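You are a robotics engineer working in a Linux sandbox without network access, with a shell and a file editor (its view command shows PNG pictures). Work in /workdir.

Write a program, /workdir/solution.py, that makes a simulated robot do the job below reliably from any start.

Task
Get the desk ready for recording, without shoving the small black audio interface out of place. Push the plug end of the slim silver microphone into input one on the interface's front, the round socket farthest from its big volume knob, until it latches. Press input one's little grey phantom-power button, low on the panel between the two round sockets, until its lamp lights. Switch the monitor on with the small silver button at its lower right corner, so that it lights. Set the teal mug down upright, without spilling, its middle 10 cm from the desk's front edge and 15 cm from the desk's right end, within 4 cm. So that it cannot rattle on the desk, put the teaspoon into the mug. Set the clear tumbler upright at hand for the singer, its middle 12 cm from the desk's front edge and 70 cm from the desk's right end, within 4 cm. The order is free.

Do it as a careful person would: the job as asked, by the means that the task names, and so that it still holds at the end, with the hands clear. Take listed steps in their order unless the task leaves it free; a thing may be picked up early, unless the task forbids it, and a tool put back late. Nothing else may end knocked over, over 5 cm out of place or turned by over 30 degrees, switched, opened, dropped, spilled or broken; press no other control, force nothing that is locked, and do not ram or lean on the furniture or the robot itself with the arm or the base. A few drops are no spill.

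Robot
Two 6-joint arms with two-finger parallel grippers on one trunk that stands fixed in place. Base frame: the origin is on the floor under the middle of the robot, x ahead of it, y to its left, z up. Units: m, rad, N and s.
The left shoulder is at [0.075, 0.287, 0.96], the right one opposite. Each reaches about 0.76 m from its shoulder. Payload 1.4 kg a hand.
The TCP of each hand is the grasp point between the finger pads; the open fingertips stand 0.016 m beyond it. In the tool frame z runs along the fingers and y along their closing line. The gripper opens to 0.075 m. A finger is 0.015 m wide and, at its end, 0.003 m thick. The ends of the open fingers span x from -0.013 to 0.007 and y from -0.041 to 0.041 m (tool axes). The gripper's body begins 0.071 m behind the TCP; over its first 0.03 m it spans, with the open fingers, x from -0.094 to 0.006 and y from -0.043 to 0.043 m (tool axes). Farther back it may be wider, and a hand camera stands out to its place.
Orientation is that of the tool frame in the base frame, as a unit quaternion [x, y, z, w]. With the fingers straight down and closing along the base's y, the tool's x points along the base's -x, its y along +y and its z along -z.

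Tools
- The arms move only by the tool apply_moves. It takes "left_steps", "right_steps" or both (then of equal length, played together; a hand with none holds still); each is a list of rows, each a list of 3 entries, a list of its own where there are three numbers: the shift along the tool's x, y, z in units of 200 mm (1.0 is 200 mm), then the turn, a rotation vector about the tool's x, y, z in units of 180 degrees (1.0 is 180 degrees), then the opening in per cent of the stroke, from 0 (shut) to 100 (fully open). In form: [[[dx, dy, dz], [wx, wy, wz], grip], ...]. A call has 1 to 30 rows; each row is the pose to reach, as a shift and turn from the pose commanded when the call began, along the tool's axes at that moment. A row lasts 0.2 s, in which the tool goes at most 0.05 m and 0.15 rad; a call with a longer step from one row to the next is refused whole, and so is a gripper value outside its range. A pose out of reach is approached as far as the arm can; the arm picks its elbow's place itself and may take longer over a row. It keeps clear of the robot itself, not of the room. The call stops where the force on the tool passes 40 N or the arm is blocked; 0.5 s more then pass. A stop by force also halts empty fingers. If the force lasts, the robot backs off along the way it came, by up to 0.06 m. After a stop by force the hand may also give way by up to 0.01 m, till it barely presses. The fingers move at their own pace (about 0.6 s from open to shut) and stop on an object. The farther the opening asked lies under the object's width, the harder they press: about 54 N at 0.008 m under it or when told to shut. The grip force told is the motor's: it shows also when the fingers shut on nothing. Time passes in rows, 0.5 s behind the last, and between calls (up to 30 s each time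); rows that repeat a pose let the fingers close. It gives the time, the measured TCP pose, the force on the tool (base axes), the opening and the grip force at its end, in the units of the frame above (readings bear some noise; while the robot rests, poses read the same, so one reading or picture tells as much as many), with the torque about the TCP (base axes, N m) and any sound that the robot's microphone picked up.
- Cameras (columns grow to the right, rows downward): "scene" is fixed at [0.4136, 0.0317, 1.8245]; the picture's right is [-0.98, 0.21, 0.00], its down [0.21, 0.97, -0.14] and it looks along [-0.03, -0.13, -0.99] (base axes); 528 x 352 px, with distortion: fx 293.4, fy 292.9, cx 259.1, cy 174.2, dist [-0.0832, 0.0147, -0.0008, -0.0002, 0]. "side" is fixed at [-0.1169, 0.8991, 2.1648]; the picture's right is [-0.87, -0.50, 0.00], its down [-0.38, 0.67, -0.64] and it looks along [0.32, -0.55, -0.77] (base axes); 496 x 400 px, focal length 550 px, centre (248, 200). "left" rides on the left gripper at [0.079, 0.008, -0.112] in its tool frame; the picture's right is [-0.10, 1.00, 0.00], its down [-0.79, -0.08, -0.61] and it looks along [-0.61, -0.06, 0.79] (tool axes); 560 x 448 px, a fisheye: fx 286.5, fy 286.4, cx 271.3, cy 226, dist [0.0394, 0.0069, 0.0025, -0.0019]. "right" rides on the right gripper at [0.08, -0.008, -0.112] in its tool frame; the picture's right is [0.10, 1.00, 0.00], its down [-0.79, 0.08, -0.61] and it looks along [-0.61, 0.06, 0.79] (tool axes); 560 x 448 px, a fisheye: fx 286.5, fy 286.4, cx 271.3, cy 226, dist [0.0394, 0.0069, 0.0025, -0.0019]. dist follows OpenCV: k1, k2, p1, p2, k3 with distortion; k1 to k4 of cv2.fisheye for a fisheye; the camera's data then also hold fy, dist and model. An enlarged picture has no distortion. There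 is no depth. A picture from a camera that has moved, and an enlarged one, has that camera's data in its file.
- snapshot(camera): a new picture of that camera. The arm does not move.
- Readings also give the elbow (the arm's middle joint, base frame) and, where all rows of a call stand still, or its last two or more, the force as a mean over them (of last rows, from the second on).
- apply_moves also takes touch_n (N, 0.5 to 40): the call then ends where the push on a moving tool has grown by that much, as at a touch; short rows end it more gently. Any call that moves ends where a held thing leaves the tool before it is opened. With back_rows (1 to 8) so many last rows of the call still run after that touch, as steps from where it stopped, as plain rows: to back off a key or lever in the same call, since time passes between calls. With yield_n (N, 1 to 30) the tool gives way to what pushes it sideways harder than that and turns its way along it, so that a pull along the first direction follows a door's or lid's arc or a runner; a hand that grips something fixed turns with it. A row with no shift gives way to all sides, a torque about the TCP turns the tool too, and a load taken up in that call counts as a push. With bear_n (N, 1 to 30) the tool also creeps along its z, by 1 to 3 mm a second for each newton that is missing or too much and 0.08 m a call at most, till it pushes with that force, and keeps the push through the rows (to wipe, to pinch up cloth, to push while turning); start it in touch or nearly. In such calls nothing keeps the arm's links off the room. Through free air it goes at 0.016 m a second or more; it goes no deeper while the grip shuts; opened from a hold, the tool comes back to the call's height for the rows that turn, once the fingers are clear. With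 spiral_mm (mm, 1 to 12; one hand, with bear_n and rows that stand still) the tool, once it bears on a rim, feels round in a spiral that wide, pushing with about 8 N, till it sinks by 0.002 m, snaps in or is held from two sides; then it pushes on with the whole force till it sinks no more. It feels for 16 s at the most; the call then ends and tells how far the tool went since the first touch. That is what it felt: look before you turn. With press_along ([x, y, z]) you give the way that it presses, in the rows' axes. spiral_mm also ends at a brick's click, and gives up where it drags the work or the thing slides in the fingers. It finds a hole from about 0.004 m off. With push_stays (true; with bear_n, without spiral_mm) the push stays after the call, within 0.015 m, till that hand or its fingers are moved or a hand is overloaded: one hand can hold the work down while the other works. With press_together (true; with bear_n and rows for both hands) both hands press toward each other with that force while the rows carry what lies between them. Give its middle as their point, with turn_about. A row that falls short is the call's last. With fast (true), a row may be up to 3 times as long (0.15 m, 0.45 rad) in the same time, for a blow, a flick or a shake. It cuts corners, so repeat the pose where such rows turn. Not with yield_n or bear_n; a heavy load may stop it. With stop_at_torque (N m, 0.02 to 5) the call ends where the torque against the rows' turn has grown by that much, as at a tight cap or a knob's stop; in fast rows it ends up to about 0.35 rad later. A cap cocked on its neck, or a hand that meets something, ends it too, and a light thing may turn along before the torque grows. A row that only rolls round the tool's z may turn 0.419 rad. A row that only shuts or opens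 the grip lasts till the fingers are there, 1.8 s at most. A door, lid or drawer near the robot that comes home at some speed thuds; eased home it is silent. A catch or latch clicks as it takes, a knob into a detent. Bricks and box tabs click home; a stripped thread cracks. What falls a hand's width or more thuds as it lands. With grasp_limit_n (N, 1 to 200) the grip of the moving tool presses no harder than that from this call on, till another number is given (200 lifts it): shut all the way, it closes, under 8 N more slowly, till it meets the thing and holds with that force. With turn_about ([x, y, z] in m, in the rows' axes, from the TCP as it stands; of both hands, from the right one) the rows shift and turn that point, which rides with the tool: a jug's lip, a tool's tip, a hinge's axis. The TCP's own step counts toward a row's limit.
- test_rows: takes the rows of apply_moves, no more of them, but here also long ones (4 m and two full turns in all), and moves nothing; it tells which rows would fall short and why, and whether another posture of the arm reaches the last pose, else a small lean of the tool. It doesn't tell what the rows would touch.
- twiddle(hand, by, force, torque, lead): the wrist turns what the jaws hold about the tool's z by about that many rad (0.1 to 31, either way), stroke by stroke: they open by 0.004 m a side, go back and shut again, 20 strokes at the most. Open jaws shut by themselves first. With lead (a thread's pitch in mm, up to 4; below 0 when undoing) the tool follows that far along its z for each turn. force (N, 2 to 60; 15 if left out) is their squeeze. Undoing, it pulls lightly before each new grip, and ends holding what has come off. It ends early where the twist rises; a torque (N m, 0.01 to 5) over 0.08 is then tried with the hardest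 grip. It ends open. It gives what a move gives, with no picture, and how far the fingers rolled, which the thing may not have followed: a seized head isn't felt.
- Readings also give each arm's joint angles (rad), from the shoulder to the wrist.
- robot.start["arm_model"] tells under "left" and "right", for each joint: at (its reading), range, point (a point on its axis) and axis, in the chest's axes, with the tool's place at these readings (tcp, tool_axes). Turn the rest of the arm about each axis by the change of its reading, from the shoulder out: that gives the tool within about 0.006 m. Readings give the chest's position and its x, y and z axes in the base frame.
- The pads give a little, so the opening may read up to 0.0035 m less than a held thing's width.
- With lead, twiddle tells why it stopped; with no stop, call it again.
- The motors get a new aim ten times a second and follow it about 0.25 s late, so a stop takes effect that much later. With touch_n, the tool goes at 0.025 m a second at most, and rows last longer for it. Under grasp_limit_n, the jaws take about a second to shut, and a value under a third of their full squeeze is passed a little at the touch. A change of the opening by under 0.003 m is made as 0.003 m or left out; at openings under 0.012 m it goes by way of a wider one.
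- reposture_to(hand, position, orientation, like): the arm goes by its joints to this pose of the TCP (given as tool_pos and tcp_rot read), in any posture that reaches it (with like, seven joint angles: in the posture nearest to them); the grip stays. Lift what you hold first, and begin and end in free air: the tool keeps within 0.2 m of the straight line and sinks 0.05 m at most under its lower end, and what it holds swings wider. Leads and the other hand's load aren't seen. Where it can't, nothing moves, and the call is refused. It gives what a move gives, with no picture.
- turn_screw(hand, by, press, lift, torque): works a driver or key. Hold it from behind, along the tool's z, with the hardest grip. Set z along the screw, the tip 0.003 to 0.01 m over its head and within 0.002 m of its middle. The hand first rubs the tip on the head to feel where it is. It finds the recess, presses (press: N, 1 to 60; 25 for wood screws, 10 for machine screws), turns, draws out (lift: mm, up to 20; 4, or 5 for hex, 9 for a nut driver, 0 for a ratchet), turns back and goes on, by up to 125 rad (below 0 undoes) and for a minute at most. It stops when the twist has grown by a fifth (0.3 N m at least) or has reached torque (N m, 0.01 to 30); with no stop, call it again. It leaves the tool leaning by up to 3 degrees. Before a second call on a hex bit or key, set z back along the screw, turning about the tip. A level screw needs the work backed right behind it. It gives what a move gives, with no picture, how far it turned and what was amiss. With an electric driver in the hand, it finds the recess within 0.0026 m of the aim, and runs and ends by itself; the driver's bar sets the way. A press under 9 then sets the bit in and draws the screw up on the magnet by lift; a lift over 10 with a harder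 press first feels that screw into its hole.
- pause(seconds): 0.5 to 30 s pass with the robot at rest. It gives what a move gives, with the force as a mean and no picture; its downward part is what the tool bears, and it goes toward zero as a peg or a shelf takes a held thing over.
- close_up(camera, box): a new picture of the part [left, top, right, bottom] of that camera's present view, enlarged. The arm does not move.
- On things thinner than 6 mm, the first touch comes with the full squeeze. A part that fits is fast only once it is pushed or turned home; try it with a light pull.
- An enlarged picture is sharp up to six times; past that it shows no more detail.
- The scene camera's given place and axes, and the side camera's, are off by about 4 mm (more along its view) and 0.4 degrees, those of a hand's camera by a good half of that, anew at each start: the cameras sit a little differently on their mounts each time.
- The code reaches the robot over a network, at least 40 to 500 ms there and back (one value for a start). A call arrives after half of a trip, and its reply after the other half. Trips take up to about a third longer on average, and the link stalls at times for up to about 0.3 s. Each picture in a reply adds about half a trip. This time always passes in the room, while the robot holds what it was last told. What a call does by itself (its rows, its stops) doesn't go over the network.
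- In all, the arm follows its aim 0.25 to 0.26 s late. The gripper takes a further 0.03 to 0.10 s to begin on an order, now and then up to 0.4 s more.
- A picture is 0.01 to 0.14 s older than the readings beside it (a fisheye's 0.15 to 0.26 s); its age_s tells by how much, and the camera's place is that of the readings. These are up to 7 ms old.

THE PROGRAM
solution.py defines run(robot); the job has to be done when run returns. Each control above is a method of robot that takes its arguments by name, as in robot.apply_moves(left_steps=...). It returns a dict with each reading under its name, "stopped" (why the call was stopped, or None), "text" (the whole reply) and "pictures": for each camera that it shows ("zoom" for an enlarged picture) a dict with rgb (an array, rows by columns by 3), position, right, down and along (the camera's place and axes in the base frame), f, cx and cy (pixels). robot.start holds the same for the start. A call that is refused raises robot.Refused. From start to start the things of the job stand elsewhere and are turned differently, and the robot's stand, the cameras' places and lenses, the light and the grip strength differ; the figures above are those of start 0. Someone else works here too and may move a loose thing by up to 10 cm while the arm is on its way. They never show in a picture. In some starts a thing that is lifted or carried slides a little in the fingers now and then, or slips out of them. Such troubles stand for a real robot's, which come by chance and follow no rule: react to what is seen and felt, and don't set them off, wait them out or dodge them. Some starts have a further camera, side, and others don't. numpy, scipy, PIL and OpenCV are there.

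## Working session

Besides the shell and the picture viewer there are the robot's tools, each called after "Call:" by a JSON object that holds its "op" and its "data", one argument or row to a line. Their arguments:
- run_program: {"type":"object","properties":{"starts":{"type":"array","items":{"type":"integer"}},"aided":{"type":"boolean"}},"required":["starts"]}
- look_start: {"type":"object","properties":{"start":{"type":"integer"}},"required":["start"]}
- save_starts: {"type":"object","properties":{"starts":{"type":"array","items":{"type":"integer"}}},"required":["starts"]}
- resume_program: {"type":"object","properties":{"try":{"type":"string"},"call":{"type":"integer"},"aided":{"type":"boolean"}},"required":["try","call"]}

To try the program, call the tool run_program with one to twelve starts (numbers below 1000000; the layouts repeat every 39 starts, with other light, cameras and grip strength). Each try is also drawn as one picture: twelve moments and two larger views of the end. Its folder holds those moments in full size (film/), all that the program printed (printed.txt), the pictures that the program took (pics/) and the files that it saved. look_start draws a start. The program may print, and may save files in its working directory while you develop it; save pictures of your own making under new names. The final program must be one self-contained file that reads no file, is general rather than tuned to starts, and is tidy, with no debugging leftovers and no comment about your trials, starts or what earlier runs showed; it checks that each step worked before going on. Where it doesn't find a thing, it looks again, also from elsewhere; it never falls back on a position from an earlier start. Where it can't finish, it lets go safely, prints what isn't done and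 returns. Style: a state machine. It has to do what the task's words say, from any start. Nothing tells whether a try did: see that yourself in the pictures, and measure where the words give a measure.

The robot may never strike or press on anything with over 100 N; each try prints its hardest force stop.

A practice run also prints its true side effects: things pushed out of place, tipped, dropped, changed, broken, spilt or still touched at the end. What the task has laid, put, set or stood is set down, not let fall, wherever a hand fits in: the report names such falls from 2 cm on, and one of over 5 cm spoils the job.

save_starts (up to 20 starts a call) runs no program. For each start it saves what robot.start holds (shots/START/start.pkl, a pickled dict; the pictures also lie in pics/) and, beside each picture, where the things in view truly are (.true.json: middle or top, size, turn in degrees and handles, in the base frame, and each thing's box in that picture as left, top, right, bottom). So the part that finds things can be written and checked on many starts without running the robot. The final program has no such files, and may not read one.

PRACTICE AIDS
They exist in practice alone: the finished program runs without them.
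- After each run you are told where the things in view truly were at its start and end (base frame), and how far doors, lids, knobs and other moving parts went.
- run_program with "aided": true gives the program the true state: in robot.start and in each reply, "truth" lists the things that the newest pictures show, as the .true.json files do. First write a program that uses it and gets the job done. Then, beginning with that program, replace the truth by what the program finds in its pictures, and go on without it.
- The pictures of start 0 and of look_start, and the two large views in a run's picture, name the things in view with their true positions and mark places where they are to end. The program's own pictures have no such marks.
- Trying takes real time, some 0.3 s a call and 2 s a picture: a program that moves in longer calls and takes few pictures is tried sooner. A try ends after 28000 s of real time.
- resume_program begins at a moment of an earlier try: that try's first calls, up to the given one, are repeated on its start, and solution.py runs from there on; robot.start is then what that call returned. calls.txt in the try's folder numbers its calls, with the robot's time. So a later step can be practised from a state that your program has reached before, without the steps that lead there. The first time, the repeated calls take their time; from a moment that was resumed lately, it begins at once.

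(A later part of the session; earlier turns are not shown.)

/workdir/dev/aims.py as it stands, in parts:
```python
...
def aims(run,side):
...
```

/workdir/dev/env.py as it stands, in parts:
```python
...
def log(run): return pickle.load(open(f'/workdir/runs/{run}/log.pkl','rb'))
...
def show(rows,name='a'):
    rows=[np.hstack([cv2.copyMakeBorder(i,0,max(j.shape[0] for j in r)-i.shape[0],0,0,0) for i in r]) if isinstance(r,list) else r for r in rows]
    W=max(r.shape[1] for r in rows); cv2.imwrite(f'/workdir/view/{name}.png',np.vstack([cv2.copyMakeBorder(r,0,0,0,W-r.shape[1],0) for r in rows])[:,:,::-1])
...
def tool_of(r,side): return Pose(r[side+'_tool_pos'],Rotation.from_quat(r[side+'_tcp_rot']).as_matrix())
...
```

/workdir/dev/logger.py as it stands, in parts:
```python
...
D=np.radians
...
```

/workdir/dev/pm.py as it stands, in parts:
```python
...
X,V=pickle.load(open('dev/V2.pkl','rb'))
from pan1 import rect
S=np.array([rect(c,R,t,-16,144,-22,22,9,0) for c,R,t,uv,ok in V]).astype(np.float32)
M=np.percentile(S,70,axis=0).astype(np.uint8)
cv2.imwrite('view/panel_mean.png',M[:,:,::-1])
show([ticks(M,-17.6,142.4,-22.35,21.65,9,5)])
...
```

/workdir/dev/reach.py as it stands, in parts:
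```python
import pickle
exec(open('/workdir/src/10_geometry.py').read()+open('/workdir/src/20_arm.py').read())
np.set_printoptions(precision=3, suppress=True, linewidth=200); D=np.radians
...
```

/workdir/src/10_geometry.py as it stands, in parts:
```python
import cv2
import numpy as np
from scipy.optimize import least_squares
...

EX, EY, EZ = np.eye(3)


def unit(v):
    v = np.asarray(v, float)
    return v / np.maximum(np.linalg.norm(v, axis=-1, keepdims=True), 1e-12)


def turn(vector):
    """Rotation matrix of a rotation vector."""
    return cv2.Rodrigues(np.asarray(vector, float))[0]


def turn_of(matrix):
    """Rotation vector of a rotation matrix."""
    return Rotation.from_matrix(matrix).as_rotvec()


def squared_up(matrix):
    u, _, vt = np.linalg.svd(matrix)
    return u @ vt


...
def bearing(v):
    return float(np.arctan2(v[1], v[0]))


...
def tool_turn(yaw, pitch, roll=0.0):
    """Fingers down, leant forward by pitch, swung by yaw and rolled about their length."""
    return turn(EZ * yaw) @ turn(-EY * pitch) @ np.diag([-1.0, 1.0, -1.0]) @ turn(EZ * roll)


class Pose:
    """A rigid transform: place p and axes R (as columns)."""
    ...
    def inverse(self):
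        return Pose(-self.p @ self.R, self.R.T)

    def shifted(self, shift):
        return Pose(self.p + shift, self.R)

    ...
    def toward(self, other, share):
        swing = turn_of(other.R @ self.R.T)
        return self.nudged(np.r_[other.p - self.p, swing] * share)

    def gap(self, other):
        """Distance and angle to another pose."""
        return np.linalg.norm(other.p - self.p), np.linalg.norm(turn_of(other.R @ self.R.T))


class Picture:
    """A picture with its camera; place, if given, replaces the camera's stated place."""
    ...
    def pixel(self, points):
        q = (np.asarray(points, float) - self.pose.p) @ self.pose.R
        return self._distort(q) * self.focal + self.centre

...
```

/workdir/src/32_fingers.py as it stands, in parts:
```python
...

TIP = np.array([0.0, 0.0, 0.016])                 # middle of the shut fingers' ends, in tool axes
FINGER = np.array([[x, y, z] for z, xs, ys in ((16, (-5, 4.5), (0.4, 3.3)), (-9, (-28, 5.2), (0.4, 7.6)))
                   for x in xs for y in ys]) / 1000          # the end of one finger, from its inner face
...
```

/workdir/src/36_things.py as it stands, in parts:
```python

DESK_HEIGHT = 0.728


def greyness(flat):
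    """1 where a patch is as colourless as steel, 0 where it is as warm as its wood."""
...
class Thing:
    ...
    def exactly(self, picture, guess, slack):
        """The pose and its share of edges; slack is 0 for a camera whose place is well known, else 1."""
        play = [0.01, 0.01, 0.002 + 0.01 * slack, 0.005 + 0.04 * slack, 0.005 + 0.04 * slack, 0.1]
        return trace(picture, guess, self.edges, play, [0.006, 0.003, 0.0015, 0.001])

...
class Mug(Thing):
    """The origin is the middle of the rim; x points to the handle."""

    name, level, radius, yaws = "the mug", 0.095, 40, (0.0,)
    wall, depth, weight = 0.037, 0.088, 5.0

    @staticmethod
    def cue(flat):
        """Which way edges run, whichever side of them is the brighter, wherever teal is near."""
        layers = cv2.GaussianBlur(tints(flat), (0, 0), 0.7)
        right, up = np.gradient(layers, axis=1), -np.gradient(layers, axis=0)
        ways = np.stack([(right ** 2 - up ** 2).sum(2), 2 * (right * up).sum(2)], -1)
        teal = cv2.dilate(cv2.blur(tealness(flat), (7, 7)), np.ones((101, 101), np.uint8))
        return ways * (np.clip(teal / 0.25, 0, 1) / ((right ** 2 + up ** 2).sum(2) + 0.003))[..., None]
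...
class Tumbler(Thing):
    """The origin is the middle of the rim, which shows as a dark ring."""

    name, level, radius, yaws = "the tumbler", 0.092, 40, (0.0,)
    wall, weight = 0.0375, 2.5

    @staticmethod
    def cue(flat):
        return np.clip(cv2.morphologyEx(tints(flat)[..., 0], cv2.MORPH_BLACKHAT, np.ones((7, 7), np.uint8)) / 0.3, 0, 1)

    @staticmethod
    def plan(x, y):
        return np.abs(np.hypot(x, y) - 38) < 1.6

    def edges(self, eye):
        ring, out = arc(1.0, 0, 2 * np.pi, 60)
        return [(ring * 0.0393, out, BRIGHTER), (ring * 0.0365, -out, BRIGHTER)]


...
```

View /workdir/view/a.png

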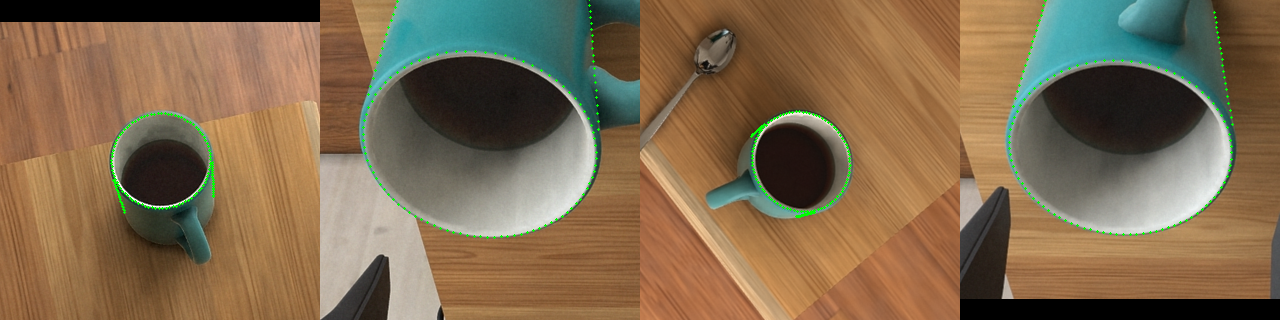

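```bash
cd /workdir && cat dev/e8.py | head -40; sed -n 1,19p dev/aims.py
```

```text
def main(robot):
    rig=Rig(robot); T=truth(robot.start); L,R=rig.left,rig.right
    def tag(t): robot.log[-1][2]['tag']=t
    resync(rig)
    for a in (L,R): swing(a,Pose([0.0,a.sign*0.62,1.0],tool_turn(a.sign*D(120),0))); calibrate(rig,a); tag('cal')
    P=true_panel(T)
    hold(rig,P,16,robot)
    P=Pose(P.p-[0.003,0,0.0205],turn(turn_of(np.c_[P.R[:,0],EZ,np.cross(P.R[:,0],EZ)])))
    L.opening=0.055; tip=np.array([0,0.055/2+0.0015,0.016])
    Rm=tool_turn(bearing(-P.R[:,2])-D(14),D(65),D(-90))
    at=lambda P,gap: Pose(P(PANEL.button+[0.002,0,gap])-Rm@tip,Rm)
    swing(L,at(P,0.04).shifted([0,0,0.13])); L.glide(at(P,0.04).shifted([0,0,0.015]),rest=1)
    for gap in (0.02,0.010):
        pic=rig.close_up('left',P([0.04,0,0]),0.06); tag('48'); P=PANEL.find(pic,P); print(truth(robot.log[-1][2]).get('audio interface'))
        L.step_to(at(P,gap),rest=1)
    rs=np.random.RandomState(0)
    for rows in (2,4,7):
      print('rows',rows)
      for i in range(5): print(approach(L,at(P,0.008).shifted(rs.randn(3)*0.001),P.R[:,2]*0.010,rows=rows).round(1),(L.lead()*1e3).round(0))
    for i in range(2):
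        print(approach(L,at(P,0.003),P.R[:,2]*0.010))
        q=L.solve(at(P,-0.001))+L.lead()
        lean(L,q,-3*P.R[:,2],L.pose(tip)); print('press',heard(rig),(P.inverse()(L.pose(tip))-PANEL.button)*1e3)
        L.glide(at(P,0.03).shifted([0,0,0.012]),speed=0.05,rest=1); print('back',heard(rig)); rig.close_up('left',P([0.08,0,0]),0.1); tag('48p')
        approach(L,at(P,0.008),P.R[:,2]*0.010)
    L.glide(at(P,0.06).shifted([0,0,0.13]))
    B=true_bezel(T); L.opening=0; Rm=tool_turn(D(-14),D(80),D(-90)); at=lambda B,gap: Pose(B(BEZEL.button+[0,0,gap])-Rm@TIP,Rm)
    swing(L,at(B,0.1).shifted([0,0,0.03])); L.glide(at(B,0.05),rest=1)
    for gap in (0.02,0.006):
        pic=rig.close_up('left',B([0.01,0,0]),0.05); tag('mon'); B=BEZEL.find(pic,B); print(approach(L,at(B,gap),B.R[:,2]*0.01))
    q=L.solve(at(B,-0.001))+L.lead()
    for f in (1,3,5):
        lean(L,q,-f*B.R[:,2],L.pose(TIP)); print('press',heard(rig),(B.inverse()(L.pose(TIP))-BEZEL.button)*1e3,L.force); rig.snapshot('left'); print(truth(robot.log[-1][2]).get('monitor power button',{}).get('now'))
    L.glide(at(B,0.05),speed=0.05,rest=1); rig.close_up('left',B([0.01,0,0]),0.05); tag('mon'); rig.snapshot('left'); tag('mon')
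    rig.close_up('left',P([0.08,0,0]),0.1) if 0 else None
exec(open('/workdir/dev/env.py').read())
def aims(run,side):
    L=log(run); aim=tool_of(L[0][2],side); last=L[0][2]
    chest=Pose(last["chest position"], squared_up(np.array(last["chest axes"]).T)); ch=Chain(last['arm_model'][side],chest)
    for i,(n,k,r) in enumerate(L):
        rows=None
        if n=='reposture_to' and k['hand']==side: aim=Pose(k['position'],Rotation.from_quat(k['orientation']).as_matrix())
        if n=='apply_moves' and side+'_steps' in k:
            rows=[aim@Pose(np.array(s[0])*0.2,turn(np.array(s[1])*np.pi)) for s in k[side+'_steps']]
            yield i,k,r,rows,last,ch
            aim=tool_of(r,side) if r['stopped'] else rows[-1]
        if 'left_tool_pos' in r: last=r
if __name__=='__main__':
  for run,calls in (('016_start0',(38,39)),('016_start3',(38,39)),('014_start0',(22,23))):
    for i,k,r,rows,last,ch in aims(run,'right'):
        if i in calls:
            ref=last if r['stopped'] else r
            P=tool_of(ref,'right'); q=np.array(ref['right_joint angles'])[JOINTS]
            print(run,i,len(rows),r['stopped'] and r['stopped'][:18],[tuple(np.round(P.gap(a),3)) for a in (rows[7:12] if r['stopped'] else rows[-1:])], ch.solve(rows[-1],q)-q)
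```

```bash
cd /workdir && cat > dev/a5.py <<'E'
exec(open('dev/aims.py').read().split("if __name__")[0])
import os
for run in sorted(os.listdir('runs')):
    if not os.path.exists(f'runs/{run}/log.pkl'): continue
    try: Lg=log(run)
    except Exception: continue
    hits=[i for i,(n,k,r) in enumerate(Lg) if n=='apply_moves' and ('reach' in r['text'] or 'short' in r['text'])]
    if hits:
        print(run,hits[:12]); print('   ',[l for l in Lg[hits[0]][2]['text'].split('\n') if 'reach' in l or 'short' in l])
        if 'arm_model' in Lg[0][2]:
          side='left' if 'left_steps' in Lg[hits[0]][1] else 'right'
          print('   ',[(i,np.round(tool_of(r,side).gap(rows[-1]),3).tolist()) for i,k,r,rows,last,ch in aims(run,side) if hits[0]-2<=i<=hits[0]+40][:14])
E
python3 dev/a5.py | cut -c1-700
```

```text
017_start0 [72, 74, 85, 86, 88, 90, 91, 92]
    ['left hand out of reach, approached as far as the arm can: row 3 (row 3: the arm would meet the other arm; short by 0.006 m and 0.017 rad)']
    [(70, [0.096, 0.307]), (72, [0.122, 0.37]), (74, [0.14, 0.431]), (76, [0.039, 0.109]), (78, [0.029, 0.102]), (80, [0.015, 0.033]), (81, [0.022, 0.048]), (82, [0.035, 0.107]), (84, [0.028, 0.122]), (85, [0.058, 0.847]), (86, [0.059, 0.842]), (88, [0.088, 1.495]), (90, [0.273, 1.701]), (91, [0.35, 2.172])]
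018_start0 [6, 8, 10]
    ["left hand out of reach, approached as far as the arm can: row 5 (row 5: the arm would meet the robot's body; short by 0.0 m and 0.0 rad)"]
    [(4, [0.013, 0.093]), (6, [0.01, 0.052]), (8, [0.003, 0.035]), (10, [0.003, 0.036])]
```

```bash
cd /workdir && python3 - <<'E'
exec(open('dev/env.py').read())
Lg=log('017_start0')
for i in (74,85,90): print(len(Lg[i][1]['left_steps']),[l for l in Lg[i][2]['text'].split('\n') if 'reach' in l],[k for k in Lg[i][2] if not k.startswith(('left_','right_'))])
print(Lg[60][2]['text'][:1500])
E
```

```text
5 ['left hand out of reach, approached as far as the arm can: row 1 (row 1: the arm would meet the other arm; short by 0.006 m and 0.017 rad)'] ['stopped', 'text', 'time', 'left hand out of reach, approached as far as the arm can', "left joints allow a turn about the tool's z of", 'chest position', 'chest axes', 'truth', 'pictures']
19 ['left hand out of reach, approached as far as the arm can: row 12 (row 12: the arm would meet the other arm; short by 0.008 m and 0.157 rad)'] ['stopped', 'text', 'time', 'left hand out of reach, approached as far as the arm can', "left joints allow a turn about the tool's z of", 'chest position', 'chest axes', 'truth', 'pictures']
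24 ['left hand out of reach, approached as far as the arm can: row 5 (row 5: the arm would meet the other arm; short by 0.013 m and 0.035 rad)'] ['stopped', 'text', 'time', 'left hand out of reach, approached as far as the arm can', "left joints allow a turn about the tool's z of", 'chest position', 'chest axes', 'truth', 'pictures']
time: 95.9
left_tool_pos: [0.4352, 0.0503, 0.7574]
left_tcp_rot: [-0.013, 0.95, -0.081, 0.3]
left_wrist_force: [-3.5, 1.1, 1.1]
left_mean force: [-4.36, 2.23, 1.2]
left_moment: [-0.01, -0.05, 0.04]
left_gripper_width: 0.0184
left_gripper_force: 53.9
left_joint angles: [0.613, 0.656, 0.0, 2.018, -0.131, 1.782, 0.576]
left_elbow: [0.2079, 0.1958, 1.1691]
right_tool_pos: [0.5324, 0.0201, 0.7819]
right_tcp_rot: [-0.498, 0.828, 0.129, 0.223]
right_wrist_force: [0.0, -1.1, 18.3]
right_mean force: [-0.11, -0.39, 18.36]
right_moment: [0.06, -0.12, 0.04]
right_gripper_width: 0.0
right_gripper_force: 38.6
right_joint angles: [0.559, 1.093, 0.0, 0.988, 0.595, 1.326, -0.466]
right_elbow: [0.2761, -0.1651, 1.0812]
left joints allow a turn about the tool's z of: [0.175, -1.396]
chest position: [-0.0003, 0.0, 0.9601]
chest axes: [[1.0, 0.0, 0.0003], [0.0, 1.0, 0.0], [-0.0003, 0.0, 1.0]]
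```

```bash
cd /workdir && python3 - <<'E'
s=open('src/10_geometry.py').read()
s=s.replace("import cv2\n","import re\n\nimport cv2\n",1)
s=s.replace("EX, EY, EZ = np.eye(3)\n","EX, EY, EZ = np.eye(3)\nDEGREE = np.pi / 180\nDESK_HEIGHT = 0.728\n")
open('src/10_geometry.py','w').write(s)
s=open('src/36_things.py').read()
s=s.replace("\n\nDESK_HEIGHT = 0.728\n","",1)
s=s.replace("0.002 + 0.01 * slack","0.0005 + 0.01 * slack")
s=s.replace("    wall, depth, weight = 0.037, 0.088, 5.0\n","    least_match, least_share = 0.5, 0.45\n    wall, depth, weight, pinch = 0.037, 0.088, 5.0, 0.018\n")
s=s.replace("    wall, weight = 0.0375, 2.5\n","    wall, weight, pinch = 0.0375, 2.5, 0.024\n")
open('src/36_things.py','w').write(s)
s=open('src/32_fingers.py').read()
s=s.replace('''TIP = np.array([0.0, 0.0, 0.016])                 # middle of the shut fingers' ends, in tool axes\n''','')
open('src/32_fingers.py','w').write(s)
E
cat > src/20_arm.py <<'E'


# ---------------------------------------------------------------- arms

JOINTS = [0, 1, 3, 4, 5, 6]
STIFFNESS = np.array([80.0, 80.0, 80.0, 10.0, 10.0, 10.0])       # N m / rad
FRICTION_LAG = np.array([3.0, 13.0, 8.0, 6.0, 6.0, 4.0]) * 1e-3  # rad a sliding joint trails by
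STROKE = 0.075
ROW_TIME = 0.2
TRAVEL_HEIGHT = DESK_HEIGHT + 0.15                # over all that stands on the desk's front part
TIP = np.array([0.0, 0.0, 0.016])                 # middle of the shut fingers' ends, in tool axes

# Points on the outside of one finger (y from its inner face) and of the rest of the hand, in tool axes.
BLADE = np.array([[5, 3, 16], [-5, 3, 16], [5, 5, 3], [-16, 5, 3], [5, 8, -9], [-28, 8, -9], [5, 15, -33],
                  [-22, 15, -33], [-50, 10, -33], [5, 30, -65], [-30, 30, -65], [-70, 10, -50], [-94, 10, -65]]) / 1000
HOUSING = np.array([[x, side * y, z] for side in (-1, 1) for x, y, z in (
    (10, 43, -75), (-44, 43, -75), (-97, 43, -75), (10, 15, -75), (-97, 15, -75), (-98, 20, -120),
    (30, 8, -130), (55, 8, -130), (78, 20, -130), (90, 20, -115), (104, 20, -133),
    (-14, 20, -160), (-76, 20, -160), (-5, 40, -210), (-105, 40, -200), (-44, 62, -200))]) / 1000


class Setback(Exception):
    """A step did not work out; the state machine decides what comes next."""


def hand_shape(opening):
    finger = BLADE + [0, opening / 2, 0]
    return np.vstack([finger, finger * [1, -1, 1], HOUSING])


class Chain:
    """Forward and inverse kinematics of one arm."""

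    def __init__(self, model, chest):
        self.rest = np.array(model["at"])[JOINTS]
        self.low, self.high = np.array(model["range"])[JOINTS].T
        self.points = chest(np.array(model["point"])[JOINTS])
        self.axes = unit(np.array(model["axis"])[JOINTS]) @ chest.R.T
        self.tool = chest @ Pose(model["tcp"], squared_up(np.array(model["tool_axes"]).T))
        self.base = self.points[0]

    def links(self, q):
        """The tool's pose, and a point on and the direction of each joint's axis."""
        R, t, points, axes = np.eye(3), np.zeros(3), [], []
        for point, axis, angle in zip(self.points, self.axes, q - self.rest):
            points.append(R @ point + t)
            axes.append(R @ axis)
            R = R @ turn(axis * angle)
            t = points[-1] - R @ point
        return Pose(t, R) @ self.tool, np.array(points), np.array(axes)

    def forward(self, q):
        return self.links(q)[0]

    def give(self, q, force, at):
        """How far the joints' aims must lead for the tool to push with force at a point."""
        _, points, axes = self.links(q)
        return np.cross(axes, at - points) @ force / STIFFNESS

    def nearest(self, pose, seed=None, margin=0.0, lever=0.2):
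        """The joint angles that come nearest to a pose, and by how much they miss it; lever (m) weighs the turn."""
        if seed is None:
            swing = (bearing(pose.p - self.base) - bearing(self.tool.p - self.base)) * self.axes[0, 2]
            seed = np.array([self.rest[0] + swing, 0.6, 1.5, 0.5, 1.57, 0.0])
        low, high = self.low + margin, self.high - margin
        q = np.clip(seed, low, high)
        for _ in range(40):
            tool, points, axes = self.links(q)
            miss = np.r_[pose.p - tool.p, lever * turn_of(pose.R @ tool.R.T)]
            jac = np.vstack([np.cross(axes, tool.p - points).T, lever * axes.T])
            for _ in range(2):
                step = np.linalg.solve(jac.T @ jac + 1e-5 * np.eye(6), jac.T @ miss)
                jac[:, ((q <= low) & (step < 0)) | ((q >= high) & (step > 0))] = 0
            if np.abs(step).max() < 2e-5:
                break
            q = np.clip(q + step * min(1.0, 0.4 / np.abs(step).max()), low, high)
        return q, np.linalg.norm(miss)

    def solve(self, pose, seed=None, margin=0.0):
        """Joint angles for a pose, or None where the arm cannot take it."""
        q, miss = self.nearest(pose, seed, margin)
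        return q if miss < 0.001 else None


class Arm:
    """One arm. It keeps track of the commanded pose, which the soft joints trail."""

    def __init__(self, rig, side):
        self.rig, self.side = rig, side
        self.sign = 1.0 if side == "left" else -1.0
        start = rig.reply
        chest = Pose(start["chest position"], squared_up(np.array(start["chest axes"]).T))
        self.chain = Chain(start["arm_model"][side], chest)
        self.aim = self.pose
        self.opening = self.width
        self.sliding = np.zeros(6)          # the way each joint last slid
        self.mount = self.pose.inverse() @ Picture(start["pictures"][side]).pose
        self.rest_pose = Pose([0.0, self.sign * 0.62, 1.0], tool_turn(self.sign * 120 * DEGREE, 0))

    def reading(self, name):
        return self.rig.reply[f"{self.side}_{name}"]

    @property
    def pose(self):
        return Pose(self.reading("tool_pos"), Rotation.from_quat(self.reading("tcp_rot")).as_matrix())

    @property
    def width(self):
        return float(self.reading("gripper_width"))

    @property
    def joints(self):
        read = np.array(self.reading("joint angles"))[JOINTS]
        solved = self.chain.solve(self.pose, read)
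        return read if solved is None or np.abs(solved - read).max() > 0.02 else solved

    def outward(self, point):
        """The direction from the shoulder to a point, as an angle."""
        return bearing(point - self.chain.base)

    def reaches(self, *poses):
        """Whether the arm can take all these poses with some room left in every joint."""
        q = None
        for pose in poses:
            q = self.chain.solve(pose, q, margin=0.07)
            if q is None:
                return False
        return True

    def solve(self, pose, seed=None):
        q = self.chain.solve(pose, self.joints if seed is None else seed)
        if q is None:
            q = self.chain.solve(pose)
        if q is None:
            raise Setback(f"the {self.side} arm cannot reach {np.round(pose.p, 2)}")
        return q

    def aimed_joints(self):
        return self.chain.nearest(self.aim, self.joints)[0]

    def lead(self):
        """How far the joints' aims lie ahead of the joints."""
        return self.aimed_joints() - self.joints

    def play(self, poses, **options):
        """Command one pose a row."""
        before = self.joints
        for first in range(0, len(poses), 30):
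            chunk = poses[first:first + 30]
            back = self.aim.inverse()
            grip = float(np.clip(100 * self.opening / STROKE, 0, 100))
            rows = [[(step.p / 0.2).tolist(), (turn_of(step.R) / np.pi).tolist(), grip]
                    for step in (back @ pose for pose in chunk)]
            reply = self.rig.call("apply_moves", **{f"{self.side}_steps": rows}, **options)
            short = re.search(r"out of reach.*?row (\d+)", reply["text"])
            self.aim = self.pose if reply["stopped"] else chunk[int(short[1]) - 1 if short else -1]
            if reply["stopped"] or short:
                self.sliding = np.zeros(6)
                raise Setback(f"the {self.side} arm stopped early: {reply['stopped'] or 'out of reach'}")
        moved = self.joints - before
        self.sliding = np.where(np.abs(moved) > 0.003, np.sign(moved), self.sliding)

    def glide(self, *path, speed=0.15, spin=0.55, rest=0):
        """Straight lines from the commanded pose through these, easing in and out."""
        path = [self.aim, *path]
        times = [max(d / speed, a / spin) for d, a in (u.gap(v) for u, v in zip(path, path[1:]))]
        clock = np.r_[0.0, np.cumsum(np.maximum(times, 1e-6))]
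        ramp = 2 if clock[-1] > 3 * ROW_TIME else 0
        pace = np.convolve(np.ones(int(np.ceil(clock[-1] / ROW_TIME))), np.ones(ramp + 1))
        poses = []
        for place in np.interp(np.cumsum(pace) / pace.sum() * clock[-1], clock, np.arange(len(path))):
            i = min(int(place), len(path) - 2)
            poses.append(path[i].toward(path[i + 1], place - i))
        self.play(poses + poses[-1:] * rest)

    def joint_path(self, start, end):
        count = int(np.abs(end - start).max() / 0.08) + 1
        inner = self.chain.low + 0.003, self.chain.high - 0.003
        return [self.chain.forward(np.clip(start + (end - start) * (i + 1) / count, *inner)) for i in range(count)]

    def aim_joints(self, q, **pace):
        self.glide(*self.joint_path(self.aimed_joints(), q), **pace)

    def column(self, q, rise):
        """Joint angles on the way straight up; the wrist gives where it cannot keep its turn."""
        start, way = self.chain.forward(q), [q]
        for height in np.linspace(0, rise, int(rise / 0.02) + 2)[1:]:
            way.append(self.chain.nearest(start.shifted(height * EZ), way[-1], margin=0.01, lever=0.04)[0])
        return way

    def travel(self, goal, load=np.zeros((0, 3)), speed=0.22):
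        """Straight up, across above the things on the desk, and straight down; load is points in tool axes."""
        shape = np.vstack([hand_shape(self.opening), load])
        ends = self.aimed_joints(), self.solve(goal, self.chain.nearest(goal)[0])
        rises = [TRAVEL_HEIGHT - self.chain.forward(q)(shape)[:, 2].min() for q in ends]
        for extra in np.arange(0, 0.13, 0.03):
            up, down = (self.column(q, max(rise + extra, 0)) for q, rise in zip(ends, rises))
            across = self.joint_path(up[-1], down[-1])
            if min(pose(shape)[:, 2].min() for pose in across) > TRAVEL_HEIGHT - 0.01:
                break
        if rises[0] + extra > 0:
            self.glide(*map(self.chain.forward, up), speed=min(speed, 0.15))
        self.glide(*across, speed=speed)
        self.glide(*map(self.chain.forward, down[::-1]), speed=min(speed, 0.15), rest=1)

    def step_to(self, pose, speed=0.05, spin=0.4):
        """A short, exact move: the present lead is kept, and friction is allowed for."""
        q = self.joints
        target = self.solve(pose, q)
        way = np.where(np.abs(target - q) > 0.002, np.sign(target - q), self.sliding)
        aim = target + self.lead() + (way - self.sliding) * FRICTION_LAG
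        aim = np.clip(aim, self.chain.low + 0.003, self.chain.high - 0.003)
        self.glide(self.chain.forward(aim), speed=speed, spin=spin, rest=1)
        self.sliding = way

    def run_up(self, pose, back, lead):
        """Come to a pose from so far back with all joints sliding, so that friction errs the same each time."""
        q = self.solve(pose)
        way = q - self.solve(pose.shifted(back), q)
        way = np.sign(way) * np.maximum(np.abs(way), 0.012 + 2 * FRICTION_LAG)
        self.glide(self.chain.forward(q + lead - way), speed=0.06, rest=1)
        self.play([self.chain.forward(q + lead - way * max(1 - row / 7, 0)) for row in range(1, 9)])

    def lean(self, q, force, at, speed=0.04):
        """Aim the joints past q, so that the tool pushes with force at a point."""
        self.aim_joints(q + self.chain.give(self.joints, force, at), speed=speed, spin=0.25, rest=2)

    def touch_down(self, depth, step=0.003):
        """Sink until the hand stays behind its command, as it does on something solid. Gives the free lead."""
        start, height, lead = self.aim, self.pose.p[2], self.lead()
        for sunk in np.arange(step, depth + step, step):
            self.glide(start.shifted(-sunk * EZ), speed=0.03, rest=1)
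            if self.pose.p[2] - (height - sunk) > 0.004:
                return lead
        raise Setback(f"the {self.side} hand felt nothing under it")

    def grip(self, opening, **options):
        self.opening = opening
        self.play([self.aim] * 2, **options)

    def park(self):
        """Wait beside the desk, out of the cameras' way, with the commanded pose known anew."""
        if self.aim.gap(self.rest_pose)[0] > 0.001:
            self.opening = max(self.opening, 0.02)
            self.travel(self.rest_pose)
            self.settle_at(self.rest_pose)

    def settle_at(self, pose):
        orientation = Rotation.from_matrix(pose.R).as_quat()
        self.rig.call("reposture_to", hand=self.side, position=pose.p.tolist(), orientation=orientation.tolist())
        self.aim = pose


class Rig:
    """The robot: its last readings, what it has heard, both arms and the cameras."""

    def __init__(self, robot):
        self.robot, self.reply, self.heard = robot, robot.start, ""
        self.left, self.right = Arm(self, "left"), Arm(self, "right")
        self.arms = {"left": self.left, "right": self.right}

    def call(self, name, **arguments):
        try:
            reply = getattr(self.robot, name)(**arguments)
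        except self.robot.Refused as refusal:
            raise Setback(f"{name} was refused: {refusal}") from None
        if "left_tool_pos" in reply:
            self.reply = reply
        self.heard += f"{reply.get('heard', '')} "
        return reply

    def lens(self, camera):
        """A camera as it stands now, for working out where things will show."""
        lens = Picture(self.robot.start["pictures"][camera])
        if camera in self.arms:
            lens.pose = self.arms[camera].pose @ self.arms[camera].mount
        return lens

    def _picture(self, camera, data):
        return Picture(data, self.lens(camera).pose.p if camera in self.arms else None)

    def snapshot(self, camera):
        return self._picture(camera, self.call("snapshot", camera=camera)["pictures"][camera])

    def close_up(self, camera, points, radius=0.0):
        """An enlarged picture that takes in these points and so much room around them."""
        lens = self.lens(camera)
        around = np.vstack([lens.pose.R.T[:2], -lens.pose.R.T[:2]]) * radius
        pixels = lens.pixel(np.reshape(points, (-1, 1, 3)) + around).reshape(-1, 2)
        low, high = np.maximum(pixels.min(0), 0), np.minimum(pixels.max(0), lens.size)
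        if np.any(high - low < 8):
            raise Setback(f"the {camera} camera does not cover {np.round(np.mean(np.atleast_2d(points), 0), 2)}")
        box = [int(v) for v in np.r_[np.floor(low), np.ceil(high)]]
        return self._picture(camera, self.call("close_up", camera=camera, box=box)["pictures"]["zoom"])
E
python3 - <<'E'
exec(open('/workdir/dev/env.py').read())
st=pickle.load(open('/workdir/shots/0/start.pkl','rb'))
class Rb: start=st
rig=Rig(Rb); R=rig.right; c=R.chain
t=time.time(); print([p for p in range(-60,95,5) if c.solve(Pose([0.46,-0.3,0.81],tool_turn(0,D(p))),margin=0.03) is not None]); print((time.time()-t)/31)
print([y for y in range(-180,180,10) if c.solve(Pose([0.4,-0.3,0.81],tool_turn(D(y),D(-20))),margin=0.03) is not None])
print([y for y in range(-180,180,10) if c.solve(Pose([0.4,-0.3,0.81],tool_turn(D(y),D(30))),margin=0.03) is not None])
E
```

```text
[-15, -10, -5, 0, 5, 10, 15, 20, 25, 30, 35, 40, 45, 50, 55, 60, 65, 70]
0.0015022447032313193
[-130, -120, -110, -100, -90, -80, -70, -60, -50, -40, -30, -20, -10, 0, 10, 20, 30, 40, 50, 60, 70, 80, 90, 100, 110, 120, 130]
[-100, -90, -80, -70, -60, -50, -40, -30, -20, -10, 0, 10, 20, 30, 40, 50, 60, 70, 80, 90, 100]
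```

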